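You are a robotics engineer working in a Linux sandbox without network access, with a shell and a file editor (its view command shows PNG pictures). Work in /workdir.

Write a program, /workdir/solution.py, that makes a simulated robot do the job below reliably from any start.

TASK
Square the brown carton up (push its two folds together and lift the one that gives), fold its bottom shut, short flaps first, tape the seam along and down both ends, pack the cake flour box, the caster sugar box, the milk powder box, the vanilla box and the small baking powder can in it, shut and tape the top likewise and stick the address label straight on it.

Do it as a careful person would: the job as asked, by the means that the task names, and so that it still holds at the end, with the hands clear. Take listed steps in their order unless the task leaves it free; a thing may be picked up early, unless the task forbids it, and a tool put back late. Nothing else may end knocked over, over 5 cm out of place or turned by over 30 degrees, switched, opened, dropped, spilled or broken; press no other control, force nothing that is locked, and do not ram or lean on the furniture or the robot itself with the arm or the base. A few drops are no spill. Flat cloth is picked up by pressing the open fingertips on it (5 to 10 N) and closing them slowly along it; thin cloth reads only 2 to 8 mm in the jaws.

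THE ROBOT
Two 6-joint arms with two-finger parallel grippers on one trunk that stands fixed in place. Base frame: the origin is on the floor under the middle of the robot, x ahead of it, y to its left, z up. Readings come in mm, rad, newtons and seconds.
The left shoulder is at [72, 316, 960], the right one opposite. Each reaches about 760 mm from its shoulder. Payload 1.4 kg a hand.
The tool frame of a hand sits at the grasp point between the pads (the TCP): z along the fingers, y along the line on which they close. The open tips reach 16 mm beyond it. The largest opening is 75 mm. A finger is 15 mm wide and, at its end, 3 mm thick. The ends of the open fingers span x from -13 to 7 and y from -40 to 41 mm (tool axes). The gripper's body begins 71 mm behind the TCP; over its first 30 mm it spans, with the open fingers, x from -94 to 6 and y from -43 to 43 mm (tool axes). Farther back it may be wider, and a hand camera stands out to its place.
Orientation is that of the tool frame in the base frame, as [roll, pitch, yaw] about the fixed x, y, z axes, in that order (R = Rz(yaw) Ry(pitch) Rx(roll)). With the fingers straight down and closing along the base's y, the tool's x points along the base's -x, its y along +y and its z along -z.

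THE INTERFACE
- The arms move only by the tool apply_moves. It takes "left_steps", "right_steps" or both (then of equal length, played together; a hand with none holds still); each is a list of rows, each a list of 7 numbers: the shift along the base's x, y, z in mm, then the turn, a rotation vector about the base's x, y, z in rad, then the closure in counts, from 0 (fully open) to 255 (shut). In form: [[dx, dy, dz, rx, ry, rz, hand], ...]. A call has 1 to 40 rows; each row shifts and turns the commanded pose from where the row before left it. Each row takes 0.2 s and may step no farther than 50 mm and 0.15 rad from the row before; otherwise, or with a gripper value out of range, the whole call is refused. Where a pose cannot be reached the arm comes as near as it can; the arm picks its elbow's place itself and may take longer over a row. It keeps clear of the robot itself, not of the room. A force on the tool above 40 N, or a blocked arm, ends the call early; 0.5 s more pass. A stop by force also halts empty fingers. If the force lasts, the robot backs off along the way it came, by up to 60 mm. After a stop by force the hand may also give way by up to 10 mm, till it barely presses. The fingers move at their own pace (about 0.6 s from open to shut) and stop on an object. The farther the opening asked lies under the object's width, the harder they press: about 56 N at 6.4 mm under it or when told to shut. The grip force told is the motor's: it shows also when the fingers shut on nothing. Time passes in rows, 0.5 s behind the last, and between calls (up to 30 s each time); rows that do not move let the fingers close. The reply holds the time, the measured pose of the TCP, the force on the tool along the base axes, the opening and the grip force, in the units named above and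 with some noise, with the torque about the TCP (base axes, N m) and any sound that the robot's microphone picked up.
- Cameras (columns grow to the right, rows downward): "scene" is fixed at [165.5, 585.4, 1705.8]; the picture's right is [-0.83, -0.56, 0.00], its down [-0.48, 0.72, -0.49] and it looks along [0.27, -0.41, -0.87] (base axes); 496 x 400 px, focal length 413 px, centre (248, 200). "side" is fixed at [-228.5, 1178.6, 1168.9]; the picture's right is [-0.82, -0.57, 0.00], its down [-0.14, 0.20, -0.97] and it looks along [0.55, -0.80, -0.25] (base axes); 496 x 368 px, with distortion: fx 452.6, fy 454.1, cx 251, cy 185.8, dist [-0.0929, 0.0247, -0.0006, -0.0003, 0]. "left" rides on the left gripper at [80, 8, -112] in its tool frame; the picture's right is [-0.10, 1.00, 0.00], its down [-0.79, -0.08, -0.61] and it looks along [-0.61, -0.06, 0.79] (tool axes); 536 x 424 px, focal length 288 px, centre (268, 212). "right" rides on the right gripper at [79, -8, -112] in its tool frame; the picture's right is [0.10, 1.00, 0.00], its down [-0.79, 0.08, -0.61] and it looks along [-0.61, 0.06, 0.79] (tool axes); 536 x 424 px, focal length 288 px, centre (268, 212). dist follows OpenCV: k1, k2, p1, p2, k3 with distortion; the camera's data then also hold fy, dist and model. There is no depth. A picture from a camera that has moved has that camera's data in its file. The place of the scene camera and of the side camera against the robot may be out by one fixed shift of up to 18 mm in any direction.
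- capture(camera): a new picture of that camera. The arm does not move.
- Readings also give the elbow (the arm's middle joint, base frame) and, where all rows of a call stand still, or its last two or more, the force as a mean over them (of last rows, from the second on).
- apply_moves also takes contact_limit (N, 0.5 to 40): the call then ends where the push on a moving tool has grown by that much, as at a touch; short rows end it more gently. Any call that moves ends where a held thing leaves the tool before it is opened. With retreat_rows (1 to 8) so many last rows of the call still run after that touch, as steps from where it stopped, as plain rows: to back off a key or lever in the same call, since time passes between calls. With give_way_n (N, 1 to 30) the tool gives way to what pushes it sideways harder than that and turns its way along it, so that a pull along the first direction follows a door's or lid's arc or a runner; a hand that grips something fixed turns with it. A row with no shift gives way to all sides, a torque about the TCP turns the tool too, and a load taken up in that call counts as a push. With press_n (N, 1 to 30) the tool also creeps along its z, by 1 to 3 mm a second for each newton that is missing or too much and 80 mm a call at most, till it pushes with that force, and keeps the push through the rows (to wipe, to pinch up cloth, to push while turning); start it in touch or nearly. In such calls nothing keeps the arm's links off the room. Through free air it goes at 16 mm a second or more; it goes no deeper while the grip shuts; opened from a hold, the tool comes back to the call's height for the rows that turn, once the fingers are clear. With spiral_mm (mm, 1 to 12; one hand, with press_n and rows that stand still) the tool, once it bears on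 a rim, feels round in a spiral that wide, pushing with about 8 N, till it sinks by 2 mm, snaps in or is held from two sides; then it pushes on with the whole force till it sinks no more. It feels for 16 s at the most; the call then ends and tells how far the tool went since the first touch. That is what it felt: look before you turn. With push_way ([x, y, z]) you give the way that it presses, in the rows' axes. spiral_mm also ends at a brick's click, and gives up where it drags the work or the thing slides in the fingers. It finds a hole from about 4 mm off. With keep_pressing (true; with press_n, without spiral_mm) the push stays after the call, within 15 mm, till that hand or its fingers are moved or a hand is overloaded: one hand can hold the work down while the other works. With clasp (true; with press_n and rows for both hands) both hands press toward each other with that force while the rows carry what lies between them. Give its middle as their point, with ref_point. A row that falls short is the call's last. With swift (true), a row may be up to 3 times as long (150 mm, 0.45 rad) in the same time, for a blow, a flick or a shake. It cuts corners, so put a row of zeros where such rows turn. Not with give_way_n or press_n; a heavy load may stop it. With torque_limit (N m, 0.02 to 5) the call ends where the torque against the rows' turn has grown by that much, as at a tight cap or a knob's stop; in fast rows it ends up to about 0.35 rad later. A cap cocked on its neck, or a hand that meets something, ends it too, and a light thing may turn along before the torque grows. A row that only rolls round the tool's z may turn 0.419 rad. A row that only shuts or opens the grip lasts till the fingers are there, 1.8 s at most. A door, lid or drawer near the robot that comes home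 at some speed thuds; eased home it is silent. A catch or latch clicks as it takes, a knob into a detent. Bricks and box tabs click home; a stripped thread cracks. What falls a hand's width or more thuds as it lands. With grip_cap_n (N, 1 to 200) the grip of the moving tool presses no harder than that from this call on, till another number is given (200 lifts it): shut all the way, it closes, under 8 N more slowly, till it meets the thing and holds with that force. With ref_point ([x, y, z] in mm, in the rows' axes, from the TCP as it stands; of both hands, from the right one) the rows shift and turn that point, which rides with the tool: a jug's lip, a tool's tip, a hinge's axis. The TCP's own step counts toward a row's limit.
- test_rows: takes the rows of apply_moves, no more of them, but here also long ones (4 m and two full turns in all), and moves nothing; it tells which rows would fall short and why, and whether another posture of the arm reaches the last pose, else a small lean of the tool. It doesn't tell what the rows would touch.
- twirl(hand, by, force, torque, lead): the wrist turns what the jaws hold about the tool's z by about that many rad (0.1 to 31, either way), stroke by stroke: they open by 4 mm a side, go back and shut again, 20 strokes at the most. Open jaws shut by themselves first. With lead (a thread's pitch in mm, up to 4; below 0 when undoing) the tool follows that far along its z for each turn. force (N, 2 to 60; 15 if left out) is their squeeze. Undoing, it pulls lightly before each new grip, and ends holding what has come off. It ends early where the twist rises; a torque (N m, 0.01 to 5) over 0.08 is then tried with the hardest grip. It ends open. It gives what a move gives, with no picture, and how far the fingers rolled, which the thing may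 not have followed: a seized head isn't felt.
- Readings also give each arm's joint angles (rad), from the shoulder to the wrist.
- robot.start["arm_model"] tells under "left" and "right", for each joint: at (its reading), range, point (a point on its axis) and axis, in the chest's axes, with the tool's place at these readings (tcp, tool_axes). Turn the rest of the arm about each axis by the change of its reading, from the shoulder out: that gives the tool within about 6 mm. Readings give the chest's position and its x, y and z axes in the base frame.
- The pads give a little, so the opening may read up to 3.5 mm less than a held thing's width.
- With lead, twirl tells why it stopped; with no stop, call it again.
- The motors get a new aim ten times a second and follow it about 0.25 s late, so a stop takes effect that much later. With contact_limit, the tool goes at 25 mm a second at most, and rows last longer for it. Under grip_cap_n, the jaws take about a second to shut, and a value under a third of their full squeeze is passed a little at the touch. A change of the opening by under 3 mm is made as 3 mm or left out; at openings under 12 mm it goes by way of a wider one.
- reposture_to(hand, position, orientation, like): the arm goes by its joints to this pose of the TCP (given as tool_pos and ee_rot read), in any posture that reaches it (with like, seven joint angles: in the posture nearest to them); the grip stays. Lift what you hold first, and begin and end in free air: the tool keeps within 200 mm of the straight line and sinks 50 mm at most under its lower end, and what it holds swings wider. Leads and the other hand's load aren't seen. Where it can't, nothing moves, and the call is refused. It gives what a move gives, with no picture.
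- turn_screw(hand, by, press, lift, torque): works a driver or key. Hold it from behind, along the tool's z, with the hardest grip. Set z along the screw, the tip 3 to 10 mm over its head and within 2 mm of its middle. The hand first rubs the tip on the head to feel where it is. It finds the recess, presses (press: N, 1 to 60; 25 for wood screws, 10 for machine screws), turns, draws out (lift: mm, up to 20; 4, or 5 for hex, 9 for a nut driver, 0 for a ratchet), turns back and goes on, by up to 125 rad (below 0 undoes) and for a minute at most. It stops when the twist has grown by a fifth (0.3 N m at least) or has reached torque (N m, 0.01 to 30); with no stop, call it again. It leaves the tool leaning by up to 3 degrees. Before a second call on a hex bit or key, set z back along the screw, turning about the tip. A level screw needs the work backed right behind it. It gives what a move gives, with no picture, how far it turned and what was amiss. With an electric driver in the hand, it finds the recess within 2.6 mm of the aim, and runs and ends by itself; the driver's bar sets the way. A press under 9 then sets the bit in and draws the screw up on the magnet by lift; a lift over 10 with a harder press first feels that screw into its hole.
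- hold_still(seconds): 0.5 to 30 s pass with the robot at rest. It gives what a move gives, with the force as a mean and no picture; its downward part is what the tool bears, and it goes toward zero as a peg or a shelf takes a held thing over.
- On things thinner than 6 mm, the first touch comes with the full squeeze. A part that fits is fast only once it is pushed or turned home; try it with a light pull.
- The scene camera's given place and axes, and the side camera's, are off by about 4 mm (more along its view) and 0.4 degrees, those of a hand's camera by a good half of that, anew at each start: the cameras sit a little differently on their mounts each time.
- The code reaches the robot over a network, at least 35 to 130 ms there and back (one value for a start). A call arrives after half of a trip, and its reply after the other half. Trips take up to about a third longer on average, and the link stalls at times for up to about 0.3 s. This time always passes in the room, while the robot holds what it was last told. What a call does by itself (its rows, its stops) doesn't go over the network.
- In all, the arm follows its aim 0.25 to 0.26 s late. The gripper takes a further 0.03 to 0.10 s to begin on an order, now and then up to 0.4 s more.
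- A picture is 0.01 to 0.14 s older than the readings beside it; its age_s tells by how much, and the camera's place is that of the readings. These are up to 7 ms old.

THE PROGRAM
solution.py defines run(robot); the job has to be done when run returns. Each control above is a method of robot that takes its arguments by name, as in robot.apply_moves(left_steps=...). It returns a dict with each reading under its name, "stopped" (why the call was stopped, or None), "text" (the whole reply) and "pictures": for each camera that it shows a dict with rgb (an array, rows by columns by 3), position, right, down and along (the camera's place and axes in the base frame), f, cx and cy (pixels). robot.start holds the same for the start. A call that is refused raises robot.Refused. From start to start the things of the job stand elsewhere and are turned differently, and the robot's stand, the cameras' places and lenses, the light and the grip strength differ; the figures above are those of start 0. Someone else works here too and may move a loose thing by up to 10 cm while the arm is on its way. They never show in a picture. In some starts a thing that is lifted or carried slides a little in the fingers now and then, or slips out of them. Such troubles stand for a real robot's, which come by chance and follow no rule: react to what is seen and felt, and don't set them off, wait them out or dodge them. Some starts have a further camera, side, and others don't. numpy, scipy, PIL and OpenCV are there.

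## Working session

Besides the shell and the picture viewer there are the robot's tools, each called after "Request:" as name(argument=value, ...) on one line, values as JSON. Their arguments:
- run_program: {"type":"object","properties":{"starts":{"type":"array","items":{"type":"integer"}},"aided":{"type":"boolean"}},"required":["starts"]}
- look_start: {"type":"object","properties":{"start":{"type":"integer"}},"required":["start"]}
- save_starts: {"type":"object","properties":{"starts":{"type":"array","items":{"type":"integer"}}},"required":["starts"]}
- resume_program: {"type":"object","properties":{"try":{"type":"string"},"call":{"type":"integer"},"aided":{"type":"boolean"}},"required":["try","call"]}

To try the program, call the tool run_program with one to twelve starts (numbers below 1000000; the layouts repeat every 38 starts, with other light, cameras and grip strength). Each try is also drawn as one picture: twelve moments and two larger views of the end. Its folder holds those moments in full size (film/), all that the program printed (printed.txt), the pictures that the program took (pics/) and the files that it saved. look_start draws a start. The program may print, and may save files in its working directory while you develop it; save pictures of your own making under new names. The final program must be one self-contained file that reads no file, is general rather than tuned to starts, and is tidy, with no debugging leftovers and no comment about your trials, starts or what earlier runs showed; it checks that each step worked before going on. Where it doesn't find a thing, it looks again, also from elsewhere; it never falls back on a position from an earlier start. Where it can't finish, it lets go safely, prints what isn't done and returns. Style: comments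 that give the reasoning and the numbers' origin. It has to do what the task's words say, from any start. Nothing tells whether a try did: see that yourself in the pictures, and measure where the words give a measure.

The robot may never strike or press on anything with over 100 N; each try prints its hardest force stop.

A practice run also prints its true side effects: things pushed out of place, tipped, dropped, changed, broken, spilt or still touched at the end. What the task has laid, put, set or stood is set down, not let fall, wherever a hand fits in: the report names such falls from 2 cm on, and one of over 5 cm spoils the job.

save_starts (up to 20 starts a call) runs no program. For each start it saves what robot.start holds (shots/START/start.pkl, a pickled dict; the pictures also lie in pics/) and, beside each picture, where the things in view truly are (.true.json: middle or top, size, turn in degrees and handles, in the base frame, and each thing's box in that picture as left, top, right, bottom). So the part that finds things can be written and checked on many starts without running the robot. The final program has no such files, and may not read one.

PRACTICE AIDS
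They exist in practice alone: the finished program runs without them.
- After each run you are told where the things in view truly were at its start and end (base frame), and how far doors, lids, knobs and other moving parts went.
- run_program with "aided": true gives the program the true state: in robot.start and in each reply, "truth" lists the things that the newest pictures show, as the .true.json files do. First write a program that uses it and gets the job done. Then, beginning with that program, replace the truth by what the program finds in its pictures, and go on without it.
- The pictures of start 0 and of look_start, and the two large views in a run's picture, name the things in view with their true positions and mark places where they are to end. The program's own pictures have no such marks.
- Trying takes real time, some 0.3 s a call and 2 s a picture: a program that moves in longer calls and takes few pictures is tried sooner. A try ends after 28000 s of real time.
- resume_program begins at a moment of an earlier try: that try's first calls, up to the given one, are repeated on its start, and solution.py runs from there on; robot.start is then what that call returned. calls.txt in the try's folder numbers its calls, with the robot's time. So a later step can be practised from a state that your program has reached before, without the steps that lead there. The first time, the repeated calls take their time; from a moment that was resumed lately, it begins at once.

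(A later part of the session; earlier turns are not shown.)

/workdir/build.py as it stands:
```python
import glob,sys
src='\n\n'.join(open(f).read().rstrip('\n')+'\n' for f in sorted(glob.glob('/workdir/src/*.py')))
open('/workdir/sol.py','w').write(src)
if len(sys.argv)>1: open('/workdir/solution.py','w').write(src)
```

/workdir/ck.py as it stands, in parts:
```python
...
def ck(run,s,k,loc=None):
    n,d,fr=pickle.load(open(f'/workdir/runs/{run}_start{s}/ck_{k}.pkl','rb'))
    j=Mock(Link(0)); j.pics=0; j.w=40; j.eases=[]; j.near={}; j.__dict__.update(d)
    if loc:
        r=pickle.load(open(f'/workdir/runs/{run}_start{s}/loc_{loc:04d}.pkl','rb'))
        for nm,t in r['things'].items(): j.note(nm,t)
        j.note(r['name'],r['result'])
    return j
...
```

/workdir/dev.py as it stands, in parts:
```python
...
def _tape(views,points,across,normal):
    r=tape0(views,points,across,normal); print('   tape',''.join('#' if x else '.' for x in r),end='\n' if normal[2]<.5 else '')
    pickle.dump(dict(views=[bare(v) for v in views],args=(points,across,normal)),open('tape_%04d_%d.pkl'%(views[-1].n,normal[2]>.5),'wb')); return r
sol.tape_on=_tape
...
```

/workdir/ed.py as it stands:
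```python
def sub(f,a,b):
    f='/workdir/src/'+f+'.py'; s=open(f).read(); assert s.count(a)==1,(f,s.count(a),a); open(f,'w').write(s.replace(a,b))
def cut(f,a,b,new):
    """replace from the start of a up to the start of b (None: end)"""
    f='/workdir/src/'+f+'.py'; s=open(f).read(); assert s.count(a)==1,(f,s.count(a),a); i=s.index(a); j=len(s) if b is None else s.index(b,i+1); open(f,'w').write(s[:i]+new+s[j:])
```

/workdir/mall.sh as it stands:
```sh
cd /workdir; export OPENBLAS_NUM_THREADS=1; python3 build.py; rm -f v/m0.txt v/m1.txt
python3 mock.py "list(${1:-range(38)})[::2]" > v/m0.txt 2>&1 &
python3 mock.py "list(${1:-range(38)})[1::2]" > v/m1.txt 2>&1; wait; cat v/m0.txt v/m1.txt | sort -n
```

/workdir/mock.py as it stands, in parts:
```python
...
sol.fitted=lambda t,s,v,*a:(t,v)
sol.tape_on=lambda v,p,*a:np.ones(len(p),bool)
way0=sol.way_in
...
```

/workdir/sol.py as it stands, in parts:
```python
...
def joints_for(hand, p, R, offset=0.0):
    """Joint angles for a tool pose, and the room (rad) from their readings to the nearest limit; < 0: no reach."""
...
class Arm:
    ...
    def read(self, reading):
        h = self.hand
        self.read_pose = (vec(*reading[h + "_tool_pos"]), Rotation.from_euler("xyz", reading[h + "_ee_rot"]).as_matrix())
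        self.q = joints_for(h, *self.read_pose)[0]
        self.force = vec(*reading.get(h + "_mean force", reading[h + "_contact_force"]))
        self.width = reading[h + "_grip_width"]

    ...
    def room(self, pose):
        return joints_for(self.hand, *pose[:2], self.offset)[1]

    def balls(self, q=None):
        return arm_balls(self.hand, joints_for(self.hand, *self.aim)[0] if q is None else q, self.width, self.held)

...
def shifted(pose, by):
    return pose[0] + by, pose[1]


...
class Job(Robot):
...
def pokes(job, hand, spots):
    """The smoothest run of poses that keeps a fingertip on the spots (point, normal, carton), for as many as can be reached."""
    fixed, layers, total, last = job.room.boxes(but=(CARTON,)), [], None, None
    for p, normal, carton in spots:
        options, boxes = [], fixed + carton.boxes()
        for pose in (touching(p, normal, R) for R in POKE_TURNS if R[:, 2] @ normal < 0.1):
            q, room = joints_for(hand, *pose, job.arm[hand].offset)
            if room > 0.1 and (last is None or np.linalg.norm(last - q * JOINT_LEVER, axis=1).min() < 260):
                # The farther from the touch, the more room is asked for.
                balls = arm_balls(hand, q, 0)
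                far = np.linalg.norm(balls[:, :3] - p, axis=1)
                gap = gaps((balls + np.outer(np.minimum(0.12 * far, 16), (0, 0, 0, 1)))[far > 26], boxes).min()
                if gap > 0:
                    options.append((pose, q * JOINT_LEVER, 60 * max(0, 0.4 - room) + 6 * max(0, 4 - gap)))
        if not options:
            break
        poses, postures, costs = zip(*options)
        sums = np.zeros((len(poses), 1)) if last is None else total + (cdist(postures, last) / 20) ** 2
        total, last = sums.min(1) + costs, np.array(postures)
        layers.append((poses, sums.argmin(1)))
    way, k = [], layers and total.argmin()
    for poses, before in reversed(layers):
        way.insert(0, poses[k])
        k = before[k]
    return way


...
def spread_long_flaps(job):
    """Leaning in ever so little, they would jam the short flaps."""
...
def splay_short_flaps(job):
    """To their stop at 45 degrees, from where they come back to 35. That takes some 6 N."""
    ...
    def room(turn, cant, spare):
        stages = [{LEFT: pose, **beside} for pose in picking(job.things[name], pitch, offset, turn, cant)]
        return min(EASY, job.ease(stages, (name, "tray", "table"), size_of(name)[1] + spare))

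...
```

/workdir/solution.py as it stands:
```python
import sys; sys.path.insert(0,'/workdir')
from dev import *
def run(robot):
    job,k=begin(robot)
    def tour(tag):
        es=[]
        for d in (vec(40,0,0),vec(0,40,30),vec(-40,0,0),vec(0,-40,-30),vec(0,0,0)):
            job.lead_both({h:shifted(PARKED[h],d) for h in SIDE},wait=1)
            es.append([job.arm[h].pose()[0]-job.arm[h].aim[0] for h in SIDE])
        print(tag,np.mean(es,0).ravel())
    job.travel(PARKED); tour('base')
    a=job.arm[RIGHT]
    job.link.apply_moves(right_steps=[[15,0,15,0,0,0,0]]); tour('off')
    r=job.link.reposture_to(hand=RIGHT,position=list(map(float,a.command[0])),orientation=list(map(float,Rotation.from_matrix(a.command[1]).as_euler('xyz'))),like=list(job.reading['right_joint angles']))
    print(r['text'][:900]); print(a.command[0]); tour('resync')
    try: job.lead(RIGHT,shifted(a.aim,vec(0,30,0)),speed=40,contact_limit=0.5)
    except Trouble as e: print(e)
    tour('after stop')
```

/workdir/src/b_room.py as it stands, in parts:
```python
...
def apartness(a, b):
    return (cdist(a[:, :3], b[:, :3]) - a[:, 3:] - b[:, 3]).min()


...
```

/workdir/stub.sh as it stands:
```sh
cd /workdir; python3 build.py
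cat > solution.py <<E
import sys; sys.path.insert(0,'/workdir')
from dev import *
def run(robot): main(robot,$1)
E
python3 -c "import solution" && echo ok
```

```bash
cd /workdir; sed -n 62,130p src/b_room.py; cat > t1.py <<'E'
from ck import *
j=ck('078',81,7)
f0=Job.follow
def fo(s,paths,*a,**k):
    o=[]
    for i in range(len(next(iter(paths.values())))):
        B={h:(arm.balls(joints_for(h,*paths[h][i][:2])[0]) if h in paths else arm.balls()) for h,arm in s.arm.items()}
        o.append(int(apartness(B[LEFT],B[RIGHT])))
    print(list(paths),[f.name for f in traceback.extract_stack()[-6:-2]],o)
    return f0(s,paths,*a,**k)
Job.follow=fo
spread_long_flaps(j); splay_short_flaps(j)
E
OPENBLAS_NUM_THREADS=1 python3 - < t1.py
```

```text
    def boxes(self, but=()):
        return [box for name, boxes in self.things.items() if name not in but for box in boxes]

    def clearance(self, balls, others=None, but=()):
        least = gaps(balls, self.boxes(but)).min()
        if others is not None:
            least = min(least, apartness(balls, others))
        return least

    def route(self, arm, goal, others):
        """Postures that take an arm to a goal, with as wide a margin as can be had."""
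        for margin, leeway in ((24, 2), (12, 5), (5, 10)):
            way = self.way_with(margin, leeway, arm, goal, others)
            if way:
                return way
        raise Trouble(f"the {arm.hand} arm finds no free way to {np.round(goal[0])}")

    def way_with(self, margin, leeway, arm, goal, others):
        """Near an end that has less than the margin, what it has less the leeway will do.

        The shortest way over a net of postures is tried, and where it fails that link is struck out.
        """
        hand, width = arm.hand, max(arm.width, 75 * (1 - arm.grip / 255))

        def free(q):
            return self.clearance(arm_balls(hand, q, width, arm.held), others)

        ends = [joints_for(hand, *pose[:2])[0] for pose in (arm.aim, goal)]
        allowed = [(pose, free(q)) for pose, q in zip((arm.aim, goal), ends)]

        def fine(q):
            here = pose_at(hand, q)
            return free(q) >= min(margin, *(have - leeway + 0.2 * np.linalg.norm(here[0] - pose[0]) for pose, have in allowed))

        def steps(a, b):
            count = int(np.abs((b - a) * JOINT_LEVER).sum() / 22) + 1
            return [a + (b - a) * (k + 1) / count for k in range(count)]

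        dice, nodes, verdicts = np.random.default_rng(0), list(ends), {}
        for spread in (0, 0.12, 0.25, 0.4, 0.5):
            if spread:
                near = [joints_for(hand, p + far * way, R)[0] for p, R in (arm.aim[:2], goal[:2]) for far in (250 * spread, 500 * spread)
                        for way in (Z, -R[:, 2], unit(Z - R[:, 2]), SIDE[hand] * Y, unit(SIDE[hand] * Y - R[:, 2]), -X, X)]
                near += [ends[0] + dice.uniform(-0.1, 1.1) * (ends[1] - ends[0]) + dice.normal(0, spread, 6) for _ in range(50)]
                nodes += [q for q in np.clip(near, *(JOINT_RANGE + [0.06, -0.06]).T)
                          if joints_for(hand, *pose_at(hand, q))[1] > 0.03 and fine(q)]
            lengths = cdist(np.array(nodes) * JOINT_LEVER, np.array(nodes) * JOINT_LEVER) + 40
            for _ in range(120):
                for (i, j), good in verdicts.items():
                    lengths[i, j] *= good
                before = dijkstra(lengths, indices=0, return_predecessors=True)[1]
                if before[1] < 0:
                    break
                way = [1]
                while way[0] != 0:
                    way.insert(0, before[way[0]])
                for i, j in zip(way, way[1:]):
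                    if (i, j) not in verdicts:
                        between_them = steps(nodes[i], nodes[j])
                        verdicts[i, j] = verdicts[j, i] = all(map(fine, between_them[1::2] + between_them[::2]))
                    if not verdicts[i, j]:
                        break
                else:
                    return [nodes[i] for i in way]
        return None
['left'] ['<module>', 'spread_long_flaps', 'approach', 'travel'] [43, 37, 31, 31, 37, 47, 58, 70, 83, 97, 112, 128]
['right'] ['<module>', 'spread_long_flaps', 'approach', 'travel'] [114, 102, 94, 86, 78, 72, 68, 64, 59]
['left', 'right'] ['<module>', 'spread_long_flaps', 'lead_both'] [59, 72, 113]
['left', 'right'] ['<module>', 'spread_long_flaps', 'lead_both'] [75, 69]
['right'] ['spread_long_flaps', 'locate', 'pictures', 'travel'] [75, 75, 76, 79, 85, 95, 108, 122, 138]
['left'] ['spread_long_flaps', 'locate', 'pictures', 'travel'] [122, 106, 92, 80, 67, 56, 46, 37, 33, 34, 40, 45, 53]
['left', 'right'] ['<module>', 'splay_short_flaps', 'approach', 'travel'] [51, 51, 54, 57, 63, 64, 64, 67, 72]
['left', 'right'] ['<module>', 'splay_short_flaps', 'lead_both'] [80, 110, 132, 159, 185, 210, 232]
['left', 'right'] ['<module>', 'splay_short_flaps', 'lead_both'] [206, 169, 127]
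['left', 'right'] ['splay_short_flaps', 'locate', 'pictures', 'travel'] [116, 106, 98, 92, 82, 72, 65, 59, 55, 53]
```

```bash
cd /workdir; sed -i "s/sol.tape_on=lambda v,p,\*a:np.ones(len(p),bool)/sol.tape_on=lambda v,p,*a:np.full(len(p),sys._getframe(1).f_code.co_name!='find_rolled')/" mock.py; python3 - <<'E'
import re
s=open('/workdir/dev.py').read()
s=s.replace("end='\\n' if normal[2]<.5 else '')","end='\\n' if normal[2]<.5 or sys._getframe(1).f_code.co_name=='find_rolled' else '')")
open('/workdir/dev.py','w').write(s)
E
time bash mall.sh "[5,25,30,35]"; bash stub.sh "override=False"
```

```text
5 e288 from 450,55,83 461,142,83 418,80,120 430,60,110 430,60,110 442,60,80 | low | near SLIDE@lay_label=0 | 59s
25 e230 from 431,24,65 459,84,72 442,0,110 406,20,110 454,0,110 442,0,80 | low | near SLIDE@crease=52 SLIDE@lay_label=0 | 71s
30 e280 from 443,-105,70 474,-22,70 454,-20,115 418,0,120 478,-20,110 FAIL tape_top: the right arm cannot reach [ 600. -103.  820.] @['tape_seam', 'turn_round', 'turning_stroke', 'act', 'lead_both', 'follow', 'follow'] | low | near SLIDE@crease=63 | 66s
35 e213 from 438,-63,91 437,26,91 406,20,115 394,20,115 430,-20,110 406,-20,80 | low | near go:r|board=1 SLIDE@crease=53 SLIDE@lay_label=0 | 60s
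ok
real	2m11.576s
user	4m4.143s
sys	0m0.094s
```

```bash
cd /workdir; cat > e3.py <<'E'
from ed import *
sub('k_move','''                if gap > 0:
                    options''','''                if gap > 0 and job.arm[hand].room(shifted(pose, 22 * normal)) > 0.02:
                    options''')
E
python3 e3.py; bash stub.sh "override=False"; (bash mall.sh > v/mall.txt 2>&1 &)
```

```text
ok
```

Request:
run_program(starts=[81,101,106,111,116,121], aided=true)

```text
start 81: the program ran to its end; ended at 1117 s after 592 calls; force stops 0; side effects: none; picture: runs/081_start81/film.png
truly, at the start (base frame, mm): brown carton middle [459.0, 129.0, 742.0], turned -97.0 degrees; cake flour box middle [605.0, 425.0, 764.0], turned -90.0 degrees; brown carton inside top [415.0, 135.0, 818.0], turned -97.0 degrees; caster sugar box middle [520.0, 425.0, 761.0], turned -90.0 degrees; milk powder box middle [443.0, 470.0, 759.0], turned -90.0 degrees; vanilla box middle [375.0, 465.0, 758.0], turned -90.0 degrees; small baking powder can middle [410.0, 367.0, 764.0], turned -90.0 degrees; address label middle [391.0, -378.0, 823.0], turned -90.0 degrees; label feeder middle [417.0, -377.0, 785.0], turned -90.0 degrees; tape board middle [475.0, -305.0, 744.0], turned -90.0 degrees; white goods tray middle [495.0, 425.0, 746.0], turned -90.0 degrees; red tape gun middle [478.0, -230.0, 777.0], turned 0.0 degrees; brown carton left bottom flap middle [379.0, 175.0, 748.0], turned to 0.0 degrees (shut 90.0, open 0.0); brown carton front bottom flap middle [371.0, 140.0, 742.0], turned to 0.0 degrees (shut 90.0, open 0.0); brown carton left wall middle [464.0, 164.0, 748.0], turned to 2.0 degrees (shut 90.0, open 0.0); brown carton right bottom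 flap middle [352.0, -44.0, 744.0], turned to -0.0 degrees (shut 90.0, open 0.0)
truly, at the end (base frame, mm): brown carton middle [563.0, 155.0, 866.0], turned 123.0 degrees; cake flour box middle [605.0, 425.0, 764.0], turned -90.0 degrees; brown carton inside top [499.0, 113.0, 911.0], turned 123.0 degrees; caster sugar box middle [520.0, 425.0, 761.0], turned -90.0 degrees; milk powder box middle [443.0, 470.0, 759.0], turned -90.0 degrees; vanilla box middle [375.0, 465.0, 758.0], turned -90.0 degrees; small baking powder can middle [410.0, 367.0, 764.0], turned -90.0 degrees; address label middle [391.0, -378.0, 823.0], turned -90.0 degrees; brown carton back bottom flap middle [463.0, 97.0, 917.0], turned to 90.3 degrees (shut 90.0, open 0.0); brown carton right bottom flap middle [456.0, 176.0, 913.0], turned to 90.1 degrees (shut 90.0, open 0.0); brown carton back wall middle [431.0, 76.0, 866.0], turned to 92.5 degrees (shut 90.0, open 0.0); brown carton left bottom flap middle [539.0, 54.0, 913.0], turned to 90.2 degrees (shut 90.0, open 0.0); brown carton right wall middle [436.0, 209.0, 866.0], turned to 87.5 degrees (shut 90.0, open 0.0); brown carton front bottom flap middle [531.0, 134.0, 917.0], turned to 90.3 degrees (shut 90.0, open 0.0); brown carton left wall middle [558.0, 21.0, 866.0], turned to 87.5 degrees (shut 90.0, open 0.0); brown carton back top flap middle [434.0, 78.0, 778.0], turned to 4.9 degrees (shut 90.0, open 0.0)
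truly, parts that move: brown carton left bottom flap turns from 90 (shut) to 0 (open) degrees: 0 at the start, 0 to 143.9 on the way, 90.2 at the end; brown carton front bottom flap turns from 90 (shut) to 0 (open) degrees: 0 at the start, -0.2 to 90.3 on the way, 90.3 at the end; brown carton left wall turns from 90 (shut) to 0 (open) degrees: 2 at the start, 2 to 135 on the way, 87.5 at the end; brown carton right bottom flap turns from 90 (shut) to 0 (open) degrees: -0 at the start, -0 to 149.6 on the way, 90.1 at the end; brown carton left top flap turns from 90 (shut) to 0 (open) degrees: 0 at the start, 0 to 0 on the way, 0 at the end; brown carton right wall turns from 90 (shut) to 0 (open) degrees: 2 at the start, 2 to 135 on the way, 87.5 at the end; brown carton back bottom flap turns from 90 (shut) to 0 (open) degrees: 0 at the start, -15 to 90.3 on the way, 90.3 at the end; brown carton back wall turns from 90 (shut) to 0 (open) degrees: 178 at the start, 45 to 178 on the way, 92.5 at the end

start 101: the program ran to its end; ended at 1350 s after 697 calls; force stops 0; side effects: none; picture: runs/081_start101/film.png
truly, at the start (base frame, mm): brown carton middle [463.0, 92.0, 742.0], turned -115.0 degrees; cake flour box middle [529.0, 359.0, 764.0], turned -92.0 degrees; brown carton inside top [422.0, 111.0, 818.0], turned -115.0 degrees; caster sugar box middle [444.0, 362.0, 761.0], turned -92.0 degrees; milk powder box middle [369.0, 409.0, 759.0], turned -92.0 degrees; vanilla box middle [301.0, 407.0, 758.0], turned -92.0 degrees; small baking powder can middle [333.0, 308.0, 764.0], turned -92.0 degrees; address label middle [416.0, -470.0, 823.0], turned -79.0 degrees; brown carton back bottom flap middle [319.0, -6.0, 751.0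], turned to 0.0 degrees (shut 90.0, open 0.0); brown carton right bottom flap middle [308.0, -39.0, 744.0], turned to -0.0 degrees (shut 90.0, open 0.0); brown carton back wall middle [399.0, -43.0, 751.0], turned to 178.0 degrees (shut 90.0, open 0.0); brown carton right wall middle [384.0, -75.0, 744.0], turned to 2.0 degrees (shut 90.0, open 0.0); brown carton front bottom flap middle [382.0, 130.0, 742.0], turned to 0.0 degrees (shut 90.0, open 0.0); brown carton left bottom flap middle [401.0, 160.0, 748.0], turned to 0.0 degrees (shut 90.0, open 0.0); brown carton back top flap middle [480.0, -81.0, 751.0], turned to 0.0 degrees (shut 90.0, open 0.0); brown carton right top flap middle [461.0, -111.0, 744.0], turned to -0.0 degrees (shut 90.0, open 0.0)
truly, at the end (base frame, mm): brown carton middle [383.0, 13.0, 792.0], turned 123.0 degrees; cake flour box middle [449.0, 117.0, 767.0], turned -53.0 degrees; brown carton inside top [447.0, 55.0, 748.0], turned 123.0 degrees; caster sugar box middle [392.0, 74.0, 765.0], turned -57.0 degrees; milk powder box middle [441.0, 0.0, 762.0], turned 124.0 degrees; vanilla box middle [509.0, 30.0, 761.0], turned 123.0 degrees; small baking powder can middle [463.0, 95.0, 807.0], turned -47.0 degrees; address label middle [416.0, -470.0, 823.0], turned -79.0 degrees; brown carton front top flap middle [377.0, 10.0, 881.0], turned to -10.0 degrees (shut 90.0, open 0.0); brown carton right top flap middle [403.0, 124.0, 859.0], turned to 58.6 degrees (shut 90.0, open 0.0); brown carton left top flap middle [486.0, -5.0, 845.0], turned to 80.8 degrees (shut 90.0, open 0.0); brown carton right wall middle [385.0, 151.0, 792.0], turned to 88.1 degrees (shut 90.0, open 0.0); brown carton back top flap middle [513.0, 104.0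, 881.0], turned to -7.8 degrees (shut 90.0, open 0.0); brown carton left wall middle [507.0, -36.0, 792.0], turned to 88.1 degrees (shut 90.0, open 0.0); brown carton right bottom flap middle [406.0, 120.0, 745.0], turned to 89.7 degrees (shut 90.0, open 0.0); brown carton left bottom flap middle [485.0, -5.0, 745.0], turned to 89.7 degrees (shut 90.0, open 0.0)
truly, parts that move: brown carton back bottom flap turns from 90 (shut) to 0 (open) degrees: 0 at the start, -15.4 to 90.3 on the way, 90.2 at the end; brown carton right bottom flap turns from 90 (shut) to 0 (open) degrees: -0 at the start, -0 to 146.2 on the way, 89.7 at the end; brown carton back wall turns from 90 (shut) to 0 (open) degrees: 178 at the start, 45 to 178 on the way, 91.9 at the end; brown carton right wall turns from 90 (shut) to 0 (open) degrees: 2 at the start, 2 to 135 on the way, 88.1 at the end; brown carton front bottom flap turns from 90 (shut) to 0 (open) degrees: 0 at the start, -1 to 90.3 on the way, 90 at the end; brown carton left bottom flap turns from 90 (shut) to 0 (open) degrees: 0 at the start, 0 to 141.2 on the way, 89.7 at the end; brown carton back top flap turns from 90 (shut) to 0 (open) degrees: 0 at the start, -19.1 to 7.3 on the way, -7.8 at the end; brown carton right top flap turns from 90 (shut) to 0 (open) degrees: -0 at the start, -64.1 to 98.6 on the way, 58.6 at the end

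start 106: the program ran to its end; ended at 1282 s after 657 calls; force stops 0; side effects: none; picture: runs/081_start106/film.png
truly, at the start (base frame, mm): brown carton middle [469.0, -35.0, 742.0], turned -110.0 degrees; cake flour box middle [426.0, 235.0, 764.0], turned 176.0 degrees; brown carton inside top [427.0, -20.0, 818.0], turned -110.0 degrees; caster sugar box middle [432.0, 320.0, 761.0], turned 176.0 degrees; milk powder box middle [483.0, 394.0, 759.0], turned 176.0 degrees; vanilla box middle [483.0, 462.0, 758.0], turned 176.0 degrees; small baking powder can middle [382.0, 434.0, 764.0], turned 176.0 degrees; address label middle [456.0, -552.0, 823.0], turned -85.0 degrees; label feeder middle [481.0, -550.0, 785.0], turned -85.0 degrees; brown carton right wall middle [407.0, -210.0, 744.0], turned to 2.0 degrees (shut 90.0, open 0.0); brown carton right bottom flap middle [327.0, -181.0, 744.0], turned to -0.0 degrees (shut 90.0, open 0.0); red tape gun middle [531.0, -398.0, 777.0], turned 5.0 degrees; tape board middle [534.0, -473.0, 744.0], turned -85.0 degrees; brown carton right top flap middle [487.0, -238.0, 744.0], turned to -0.0 degrees (shut 90.0, open 0.0); brown carton back wall middle [419.0, -176.0, 751.0], turned to 178.0 degrees (shut 90.0, open 0.0); brown carton back bottom flap middle [335.0, -147.0, 751.0], turned to 0.0 degrees (shut 90.0, open 0.0)
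truly, at the end (base frame, mm): brown carton middle [314.0, 39.0, 792.0], turned 92.0 degrees; cake flour box middle [429.0, 98.0, 767.0], turned 92.0 degrees; brown carton inside top [391.0, 42.0, 748.0], turned 92.0 degrees; caster sugar box middle [360.0, 89.0, 765.0], turned 92.0 degrees; milk powder box middle [360.0, 5.0, 762.0], turned 93.0 degrees; vanilla box middle [432.0, -6.0, 761.0], turned 92.0 degrees; small baking powder can middle [368.0, 437.0, 764.0], turned 167.0 degrees; address label middle [455.0, -552.0, 823.0], turned -85.0 degrees; brown carton front top flap middle [308.0, 38.0, 881.0], turned to -9.7 degrees (shut 90.0, open 0.0); brown carton left top flap middle [397.0, -86.0, 872.0], turned to -30.9 degrees (shut 90.0, open 0.0); label feeder middle [481.0, -550.0, 785.0], turned -85.0 degrees; brown carton left wall middle [395.0, -67.0, 792.0], turned to 87.4 degrees (shut 90.0, open 0.0); tape board middle [534.0, -473.0, 744.0], turned -85.0 degrees; red tape gun middle [572.0, -389.0, 777.0], turned -70.0 degrees; brown carton back top flap middle [471.0, 51.0, 881.0], turned to -5.7 degrees (shut 90.0, open 0.0); brown carton left bottom flap middle [392.0, -29.0, 746.0], turned to 89.8 degrees (shut 90.0, open 0.0)
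truly, parts that move: brown carton right wall turns from 90 (shut) to 0 (open) degrees: 2 at the start, 2 to 135 on the way, 87.4 at the end; brown carton right bottom flap turns from 90 (shut) to 0 (open) degrees: -0 at the start, -0 to 148.1 on the way, 89.8 at the end; brown carton right top flap turns from 90 (shut) to 0 (open) degrees: -0 at the start, -67.6 to -0 on the way, -37.4 at the end; brown carton back wall turns from 90 (shut) to 0 (open) degrees: 178 at the start, 45 to 178 on the way, 92.6 at the end; brown carton back bottom flap turns from 90 (shut) to 0 (open) degrees: 0 at the start, -3.7 to 90.3 on the way, 90.1 at the end; brown carton back top flap turns from 90 (shut) to 0 (open) degrees: 0 at the start, -18.9 to 7.5 on the way, -5.7 at the end; brown carton left bottom flap turns from 90 (shut) to 0 (open) degrees: 0 at the start, 0 to 143 on the way, 89.8 at the end; brown carton front bottom flap turns from 90 (shut) to 0 (open) degrees: 0 at the start, -1.4 to 90.3 on the way, 90.1 at the end

start 111: the program ran to its end; ended at 1003 s after 518 calls; force stops 0; side effects: none; picture: runs/081_start111/film.png
truly, at the start (base frame, mm): brown carton middle [437.0, 12.0, 742.0], turned -89.0 degrees; cake flour box middle [389.0, 282.0, 764.0], turned -177.0 degrees; brown carton inside top [392.0, 11.0, 818.0], turned -89.0 degrees; caster sugar box middle [384.0, 367.0, 761.0], turned -177.0 degrees; milk powder box middle [424.0, 447.0, 759.0], turned -177.0 degrees; vanilla box middle [415.0, 514.0, 758.0], turned -177.0 degrees; small baking powder can middle [320.0, 473.0, 764.0], turned -177.0 degrees; address label middle [370.0, -504.0, 823.0], turned -81.0 degrees; label feeder middle [396.0, -500.0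, 785.0], turned -81.0 degrees; red tape gun middle [434.0, -344.0, 777.0], turned 9.0 degrees; tape board middle [443.0, -419.0, 744.0], turned -81.0 degrees; white goods tray middle [383.0, 392.0, 746.0], turned -177.0 degrees; brown carton right bottom flap middle [354.0, -174.0, 744.0], turned to -0.0 degrees (shut 90.0, open 0.0); brown carton back bottom flap middle [349.0, -139.0, 751.0], turned to 0.0 degrees (shut 90.0, open 0.0); brown carton right wall middle [439.0, -173.0, 744.0], turned to 2.0 degrees (shut 90.0, open 0.0); brown carton back wall middle [438.0, -138.0, 751.0], turned to 178.0 degrees (shut 90.0, open 0.0)
truly, at the end (base frame, mm): brown carton middle [346.0, -1.0, 792.0], turned 112.0 degrees; cake flour box middle [434.0, 93.0, 767.0], turned 114.0 degrees; brown carton inside top [418.0, 27.0, 748.0], turned 112.0 degrees; caster sugar box middle [369.0, 62.0, 765.0], turned 116.0 degrees; milk powder box middle [399.0, -17.0, 778.0], turned 111.0 degrees; vanilla box middle [415.0, 514.0, 758.0], turned -177.0 degrees; small baking powder can middle [320.0, 473.0, 764.0], turned -177.0 degrees; address label middle [370.0, -504.0, 823.0], turned -81.0 degrees; brown carton right top flap middle [366.0, 154.0, 870.0], turned to -35.2 degrees (shut 90.0, open 0.0); label feeder middle [396.0, -500.0, 785.0], turned -81.0 degrees; brown carton front top flap middle [340.0, -4.0, 881.0], turned to -9.9 degrees (shut 90.0, open 0.0); brown carton right wall middle [375.0, 134.0, 792.0], turned to 87.5 degrees (shut 90.0, open 0.0); tape board middle [443.0, -419.0, 744.0], turned -81.0 degrees; brown carton back top flap middle [491.0, 63.0, 881.0], turned to -6.4 degrees (shut 90.0, open 0.0); brown carton right bottom flap middle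 [391.0, 99.0, 746.0], turned to 89.9 degrees (shut 90.0, open 0.0); red tape gun middle [538.0, -333.0, 777.0], turned -65.0 degrees
truly, parts that move: brown carton right bottom flap turns from 90 (shut) to 0 (open) degrees: -0 at the start, -0 to 148.1 on the way, 89.9 at the end; brown carton back bottom flap turns from 90 (shut) to 0 (open) degrees: 0 at the start, -3.6 to 90.3 on the way, 90.2 at the end; brown carton right wall turns from 90 (shut) to 0 (open) degrees: 2 at the start, 2 to 135 on the way, 87.5 at the end; brown carton back wall turns from 90 (shut) to 0 (open) degrees: 178 at the start, 45 to 178 on the way, 92.5 at the end; brown carton right top flap turns from 90 (shut) to 0 (open) degrees: -0 at the start, -63.5 to 0.1 on the way, -35.2 at the end; brown carton back top flap turns from 90 (shut) to 0 (open) degrees: 0 at the start, -17.5 to 9.1 on the way, -6.4 at the end; brown carton left bottom flap turns from 90 (shut) to 0 (open) degrees: 0 at the start, 0 to 143.3 on the way, 89.9 at the end; brown carton left wall turns from 90 (shut) to 0 (open) degrees: 2 at the start, 2 to 135 on the way, 87.5 at the end

start 116: the program ran to its end; ended at 81 s after 37 calls; force stops 0; side effects: none; picture: runs/081_start116/film.png
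truly, at the start (base frame, mm): brown carton middle [401.0, -24.0, 742.0], turned -81.0 degrees; cake flour box middle [505.0, 275.0, 764.0], turned -90.0 degrees; brown carton inside top [357.0, -31.0, 818.0], turned -81.0 degrees; caster sugar box middle [420.0, 275.0, 761.0], turned -90.0 degrees; milk powder box middle [343.0, 320.0, 759.0], turned -90.0 degrees; vanilla box middle [275.0, 315.0, 758.0], turned -90.0 degrees; small baking powder can middle [310.0, 217.0, 764.0], turned -90.0 degrees; address label middle [344.0, -559.0, 823.0], turned -80.0 degrees; label feeder middle [369.0, -555.0, 785.0], turned -80.0 degrees; red tape gun middle [405.0, -399.0, 777.0], turned 10.0 degrees; tape board middle [415.0, -474.0, 744.0], turned -80.0 degrees; brown carton right bottom flap middle [345.0, -220.0, 744.0], turned to -0.0 degrees (shut 90.0, open 0.0); brown carton back bottom flap middle [336.0, -186.0, 751.0], turned to 0.0 degrees (shut 90.0, open 0.0); white goods tray middle [395.0, 275.0, 746.0], turned -90.0 degrees; brown carton back wall middle [424.0, -172.0, 751.0], turned to 178.0 degrees (shut 90.0, open 0.0); brown carton back top flap middle [511.0, -159.0, 751.0], turned to 0.0 degrees (shut 90.0, open 0.0)
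truly, at the end (base frame, mm): brown carton middle [401.0, -24.0, 742.0], turned -81.0 degrees; cake flour box middle [505.0, 275.0, 764.0], turned -90.0 degrees; brown carton inside top [357.0, -31.0, 818.0], turned -81.0 degrees; caster sugar box middle [420.0, 275.0, 761.0], turned -90.0 degrees; milk powder box middle [343.0, 320.0, 759.0], turned -90.0 degrees; vanilla box middle [275.0, 315.0, 758.0], turned -90.0 degrees; small baking powder can middle [310.0, 217.0, 764.0], turned -90.0 degrees; address label middle [344.0, -559.0, 823.0], turned -80.0 degrees; label feeder middle [369.0, -555.0, 785.0], turned -80.0 degrees; red tape gun middle [405.0, -399.0, 777.0], turned 10.0 degrees; tape board middle [415.0, -474.0, 744.0], turned -80.0 degrees; checked tea towel middle [607.0, 475.0, 762.0], its own corners [[524.0, 546.0, 745.0], [524.0, 414.0, 745.0], [679.0, 406.0, 780.0], [649.0, 546.0, 746.0]], 21% lying open; small blue tray middle [605.0, 475.0, 760.0], turned -90.0 degrees; white goods tray middle [395.0, 275.0, 746.0], turned -90.0 degrees; brown carton right bottom flap middle [345.0, -220.0, 744.0], turned to -0.0 degrees (shut 90.0, open 0.0); brown carton right wall middle [429.0, -207.0, 744.0], turned to 2.0 degrees (shut 90.0, open 0.0)
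truly, parts that move: brown carton right bottom flap turns from 90 (shut) to 0 (open) degrees: -0 at the start, -0 to -0 on the way, -0 at the end; brown carton back bottom flap turns from 90 (shut) to 0 (open) degrees: 0 at the start, 0 to 0 on the way, 0 at the end; brown carton back wall turns from 90 (shut) to 0 (open) degrees: 178 at the start, 178 to 178 on the way, 178 at the end; brown carton back top flap turns from 90 (shut) to 0 (open) degrees: 0 at the start, 0 to 0 on the way, 0 at the end; brown carton right wall turns from 90 (shut) to 0 (open) degrees: 2 at the start, 2 to 2 on the way, 2 at the end; brown carton right top flap turns from 90 (shut) to 0 (open) degrees: -0 at the start, -0 to -0 on the way, -0 at the end; brown carton front bottom flap turns from 90 (shut) to 0 (open) degrees: 0 at the start, 0 to 0 on the way, 0 at the end; brown carton left bottom flap turns from 90 (shut) to 0 (open) degrees: 0 at the start, 0 to 0 on the way, 0 at the end

start 121: the program ran to its end; ended at 2016 s after 947 calls; force stops 0; side effects: none; picture: runs/081_start121/film.png
truly, at the start (base frame, mm): brown carton middle [445.0, 136.0, 742.0], turned -93.0 degrees; cake flour box middle [555.0, 425.0, 764.0], turned -90.0 degrees; brown carton inside top [401.0, 139.0, 818.0], turned -93.0 degrees; caster sugar box middle [470.0, 425.0, 761.0], turned -90.0 degrees; milk powder box middle [393.0, 470.0, 759.0], turned -90.0 degrees; vanilla box middle [325.0, 465.0, 758.0], turned -90.0 degrees; small baking powder can middle [360.0, 367.0, 764.0], turned -90.0 degrees; address label middle [344.0, -357.0, 823.0], turned -91.0 degrees; brown carton back bottom flap middle [349.0, -9.0, 751.0], turned to 0.0 degrees (shut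 90.0, open 0.0); brown carton right bottom flap middle [351.0, -44.0, 744.0], turned to -0.0 degrees (shut 90.0, open 0.0); brown carton front bottom flap middle [357.0, 141.0, 742.0], turned to 0.0 degrees (shut 90.0, open 0.0); white goods tray middle [445.0, 425.0, 746.0], turned -90.0 degrees; brown carton back wall middle [437.0, -13.0, 751.0], turned to 178.0 degrees (shut 90.0, open 0.0); brown carton left bottom flap middle [362.0, 176.0, 748.0], turned to 0.0 degrees (shut 90.0, open 0.0); brown carton left wall middle [447.0, 171.0, 748.0], turned to 2.0 degrees (shut 90.0, open 0.0); brown carton back top flap middle [526.0, -18.0, 751.0], turned to 0.0 degrees (shut 90.0, open 0.0)
truly, at the end (base frame, mm): brown carton middle [502.0, 44.0, 792.0], turned -90.0 degrees; cake flour box middle [386.0, 4.0, 767.0], turned 90.0 degrees; brown carton inside top [426.0, 44.0, 748.0], turned -90.0 degrees; caster sugar box middle [456.0, -5.0, 765.0], turned 86.0 degrees; milk powder box middle [454.0, 96.0, 762.0], turned -89.0 degrees; vanilla box middle [378.0, 105.0, 761.0], turned -89.0 degrees; small baking powder can middle [391.0, 35.0, 805.0], turned 99.0 degrees; address label middle [466.0, 42.0, 845.0], turned 0.0 degrees; label feeder middle [370.0, -358.0, 785.0], turned -91.0 degrees; white goods tray middle [445.0, 425.0, 746.0], turned -90.0 degrees; red tape gun middle [433.0, -215.0, 777.0], turned -2.0 degrees; tape board middle [431.0, -287.0, 744.0], turned -91.0 degrees; brown carton right top flap middle [425.0, -30.0, 839.0], turned to 90.0 degrees (shut 90.0, open 0.0); brown carton right wall middle [425.0, -68.0, 792.0], turned to 89.9 degrees (shut 90.0, open 0.0); brown carton back top flap middle [387.0, 44.0, 843.0], turned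 to 90.3 degrees (shut 90.0, open 0.0); brown carton left wall middle [426.0, 156.0, 792.0], turned to 89.9 degrees (shut 90.0, open 0.0)
truly, parts that move: brown carton back bottom flap turns from 90 (shut) to 0 (open) degrees: 0 at the start, -8.7 to 90.3 on the way, 90 at the end; brown carton right bottom flap turns from 90 (shut) to 0 (open) degrees: -0 at the start, -0 to 142.9 on the way, 89.7 at the end; brown carton front bottom flap turns from 90 (shut) to 0 (open) degrees: 0 at the start, 0 to 90.3 on the way, 90 at the end; brown carton back wall turns from 90 (shut) to 0 (open) degrees: 178 at the start, 45 to 178 on the way, 90.1 at the end; brown carton left bottom flap turns from 90 (shut) to 0 (open) degrees: 0 at the start, 0 to 146 on the way, 89.7 at the end; brown carton left wall turns from 90 (shut) to 0 (open) degrees: 2 at the start, 2 to 135 on the way, 89.9 at the end; brown carton back top flap turns from 90 (shut) to 0 (open) degrees: 0 at the start, -18.5 to 90.3 on the way, 90.3 at the end; brown carton left top flap turns from 90 (shut) to 0 (open) degrees: 0 at the start, -58.6 to 121 on the way, 90 at the end
```

```bash
cd /workdir; cat lg.sh; W=170 bash lg.sh 081 121 | grep -v "^#.*pack:34" | tail -75; W=200 bash lg.sh 081 116 | tail
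```

```text
for d in /workdir/runs/$1_start${2:-*}; do echo "=== $(basename $d)"; cat $d/log.txt | cut -c1-${W:-230}; done
#166 crease:31 carton (454,43,864) az118 sk88 90,86,43,-8 m0.57/2v 2s d(4,1,-2) r(0,1,0.1) sk0 1,-0,2,-4
#182 crease:31 carton (459,42,864) az120 sk88 89,86,42,28 m0.54/2v 2s d(3,-1,-2) r(0,1,0.7) sk0 1,-1,1,-0
#194 flatten:15 carton (464,43,864) az120 sk88 89,87,46,48 m0.56/2v 1s d(2,-1,-2) r(0,2,0.5) sk-0 0,-2,-1,0
-- folding the bottom shut cpu 15s == ck5 call 195 t434
#198 find_gun:6 gun (525,-277,779) az-62 m0.89/1v 0s d(3,-1,2) yaw0.6 tilt0
#240 release_gun:4 gun (521,-275,779) az-62 m0.89/1v 0s d(2,-1,2) yaw-0.2 tilt0
#244 check_strip:2 carton (465,45,864) az120 sk88 92,88,92,90 m0.54/2v 1s d(3,-0,-2) r(0,1,0.5) sk-0 2,-2,2,0
   tape #############   tape #####
#260 act:7 carton (458,45,864) az-120 sk88 90,90,90,90 m0.49/2v 1s d(1,-0,-2) r(-1,-0,-0.4) sk0 0,0,-0,-0
#271 act:7 carton (509,68,865) az-57 sk88 90,90,90,90 m0.54/2v 3s d(5,-0,-1) r(0,1,0.3) sk0 0,0,-0,-0
#274 find_gun:6 gun (521,-275,779) az-62 m0.90/1v 0s d(2,-1,2) yaw-0.2 tilt0
   hold 292 m0.24 [-2.5 -3.1  2.5]
   hold 308 m0.37 [-2.  -3.5 15.4]
#318 release_gun:4 gun (524,-276,779) az-62 m0.89/1v 0s d(3,-2,2) yaw0.2 tilt0
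#322 check_strip:2 carton (509,72,865) az124 sk87 90,90,90,90 m0.57/2v 1s d(3,3,-2) r(0,1,0.4) sk-1 0,-0,-0,-0
   tape #############   tape #####
-- taping the bottom cpu 16s == ck6 call 326 t693
#338 act:7 carton (459,63,865) az122 sk87 90,90,90,90 m0.56/2v 2s d(3,2,-1) r(0,1,0.1) sk-1 0,0,-0,-0
#354 find_rolled:2 carton (493,92,792) az120 sk92 -2,1,2,-2 m0.60/2v 7s d(5,-1,-0) r(0,1,0.4) sk-0 -2,1,1,-2
   tape .............
-- turning the carton over cpu 20s == ck7 call 359 t771
#373 spread_long_flaps:14 carton (497,95,790) az110 sk93 -1,-2,-10,-11 m0.54/2v 2s d(2,0,-2) r(0,1,-1.0) sk0 -1,-2,1,-4
#385 splay_short_flaps:15 carton (505,97,793) az116 sk92 -35,-33,-11,-7 m0.51/2v 2s d(0,1,0) r(-0,0,-0.6) sk-0 1,-1,0,-0
   inside 412 flour True m0.73/1v (array([-6. , -0.4,  1.5]), 0)
   inside 438 sugar True m0.71/1v (array([-0.4,  5.9,  1.7]), 0)
#450 act:7 carton (491,116,793) az114 sk92 -39,-32,-10,-7 m0.54/2v 3s d(2,1,0) r(0,1,0.6) sk-1 -3,-0,0,-0
#462 act:7 carton (490,122,795) az118 sk90 -36,-33,-7,-8 m0.47/2v 3s d(-1,-2,3) r(0,0,1.9) sk-2 -1,-1,4,-1
   inside 488 powder True m0.60/1v (array([-5.5,  8.5,  1. ]), 0)
   inside 515 vanilla True m0.45/1v (array([-2.3,  0.3,  1.5]), 0)
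   c 519 pack:9 [48.] d(1,-0,-1) yaw-88.7 tilt0 
   inside 545 powder True m0.45/2v (array([-9.6, -3.8, -0.4]), 4)
-- packing cpu 46s == ck8 call 546 t1140
   c 552 act:3 [25.] d(1,1,-0) r(0,0,-0.4) sk-1 -1,-0,?,? the carton is not where it was
While trying to bend a short flap: the carton is not where it was.
#561 attempt:9 carton (491,122,793) az115 sk92 -36,-32,-10,-7 m0.53/2v 2s d(2,0,1) r(0,0,-0.5) sk-1 -0,-0,1,-0
#571 act:7 carton (513,78,793) az111 sk92 -31,-34,-11,-6 m0.52/2v 7s d(4,0,1) r(0,1,0.5) sk-0 -3,-2,-1,1
#583 act:7 carton (524,45,792) az110 sk92 -30,-33,-10,-7 m0.52/2v 5s d(2,1,-0) r(0,1,0.4) sk-0 -2,-1,1,1
   low ready_for_short_flaps:4 (26,) -13
While trying to bend a short flap: the hands have no room for the next step.
#588 attempt:9 carton (524,43,790) az109 sk92 -31,-32,-11,-8 m0.54/2v 1s d(2,-0,-2) r(0,1,-0.1) sk-1 -3,-0,-0,-1
#600 act:7 carton (525,45,791) az110 sk92 -31,-34,-11,-8 m0.54/2v 4s d(3,2,-1) r(1,1,1.1) sk-1 -3,-2,-0,-0
#612 act:7 carton (506,37,792) az108 sk92 -30,-34,-11,-6 m0.52/2v 2s d(1,2,-1) r(1,0,0.4) sk-0 -2,-2,0,1
#624 bend_short_flap:17 carton (504,46,791) az106 sk93 23,-28,-10,-9 m0.52/2v 2s d(3,2,-1) r(-0,0,-0.2) sk1 -0,-3,1,-2
#636 bend_short_flap:17 carton (504,42,791) az105 sk93 22,20,-9,-10 m0.54/2v 2s d(3,1,-2) r(0,0,-0.1) sk0 -1,0,1,-3
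#648 fold_short_flaps:13 carton (508,43,789) az106 sk93 75,72,-7,-12 m0.54/2v 1s d(3,1,-3) r(0,-1,-0.6) sk1 2,-1,3,-5
#660 act:7 carton (483,62,790) az102 sk93 74,72,-7,-12 m0.56/2v 2s d(4,1,-3) r(0,-1,-0.3) sk0 1,-1,4,-5
#683 crease:31 carton (488,63,792) az102 sk93 86,91,39,-6 m0.54/2v 2s d(5,1,-0) r(1,-1,0.1) sk0 4,3,4,1
#699 crease:31 carton (485,65,789) az101 sk90 86,83,31,28 m0.55/2v 2s d(3,2,-3) r(0,0,-0.1) sk0 1,-1,3,-1
#711 act:7 carton (457,41,790) az112 sk90 85,84,31,28 m0.55/2v 2s d(3,1,-2) r(-1,1,-0.3) sk-0 1,0,3,-0
#726 crease:31 carton (459,41,790) az112 sk90 87,85,43,28 m0.51/2v 1s d(3,1,-2) r(-0,1,0.1) sk0 1,-1,1,-0
#738 flatten:15 carton (457,42,791) az112 sk90 87,86,39,47 m0.55/2v 1s d(1,1,-2) r(-0,1,-0.1) sk-0 1,-0,-7,1
-- folding the top shut cpu 89s == ck9 call 739 t1603
#742 find_gun:6 gun (523,-275,779) az-62 m0.89/1v 0s d(3,-1,2) yaw0.2 tilt0
   hold 777 m0.36 [ 2.3 -3.2 13.2]
#786 release_gun:4 gun (521,-277,779) az-64 m0.90/1v 0s d(2,-1,2) yaw-0.4 tilt0
#790 check_strip:2 carton (459,44,789) az111 sk90 88,88,27,80 m0.52/2v 1s d(2,3,-3) r(-0,1,-0.1) sk-0 -2,-2,-64,-10 BAD
   tape #############   tape #####
#806 act:7 carton (463,50,790) az-130 sk90 90,90,90,90 m0.47/2v 1s d(1,1,-3) r(-1,-1,-0.2) sk-0 0,0,-0,-0
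#822 act:7 carton (432,29,792) az-65 sk90 90,90,90,90 m0.49/4v 4s d(1,1,-1) r(1,-1,-0.2) sk-0 0,0,-0,-0
#825 find_gun:6 gun (522,-277,779) az-63 m0.90/1v 0s d(2,-1,2) yaw-0.3 tilt0
   hold 836 m0.37 [-2.5 -2.8 17.1]
   hold 844 m0.39 [-2.4 -0.6 18.8]
   hold 859 m0.37 [-2.5 -3.9 17.5]
#868 release_gun:4 gun (520,-275,778) az-63 m0.89/1v 0s d(1,-0,1) yaw-0.3 tilt0
#872 check_strip:2 carton (432,30,791) az115 sk90 90,90,90,90 m0.50/2v 1s d(1,1,-1) r(1,-1,-0.1) sk-0 0,0,-0,-0
   tape #############   tape #####
-- taping the top cpu 16s == ck10 call 876 t1874
   c 881 act:3 [29.] d(1,1,-1) r(1,-1,-0.1) sk-0 0,0,-0,-0 the carton is not where it was
While trying to lay the label on: the carton is not where it was.
#889 attempt:9 label (323,-365,823) az-3 m0.63/1v 0s d(-7,0,0) yaw-0.4 tilt0
#899 act:7 carton (421,36,793) az88 sk90 90,90,90,90 m0.47/2v 1s d(0,2,0) r(1,-2,0.0) sk-0 0,0,-0,-0
#930 press_label:8 label (459,31,847) az89 m0.64/2v 0s d(-2,-0,2) yaw0.3 tilt0
-- sticking the label on cpu 8s == ck11 call 931 t1990
#946 release_gun:4 gun (425,-224,780) az-3 m0.86/1v 0s d(3,1,3) yaw0.1 tilt0
-- putting the tape gun back cpu 0s == ck12 call 947 t2016
=== 081_start116
FAILED finding the things Trouble('the vanilla box is not to be seen') ['look_round:1588', 'search:1581', 'require:29']
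frame [-8.2  1.5 -0.7] flour(-2,-0) sugar(0,-0) powder(1,0) carton(0,0)
edge None views 21 carton (403,-102,744) az98 sk2 0,0,0,0
```

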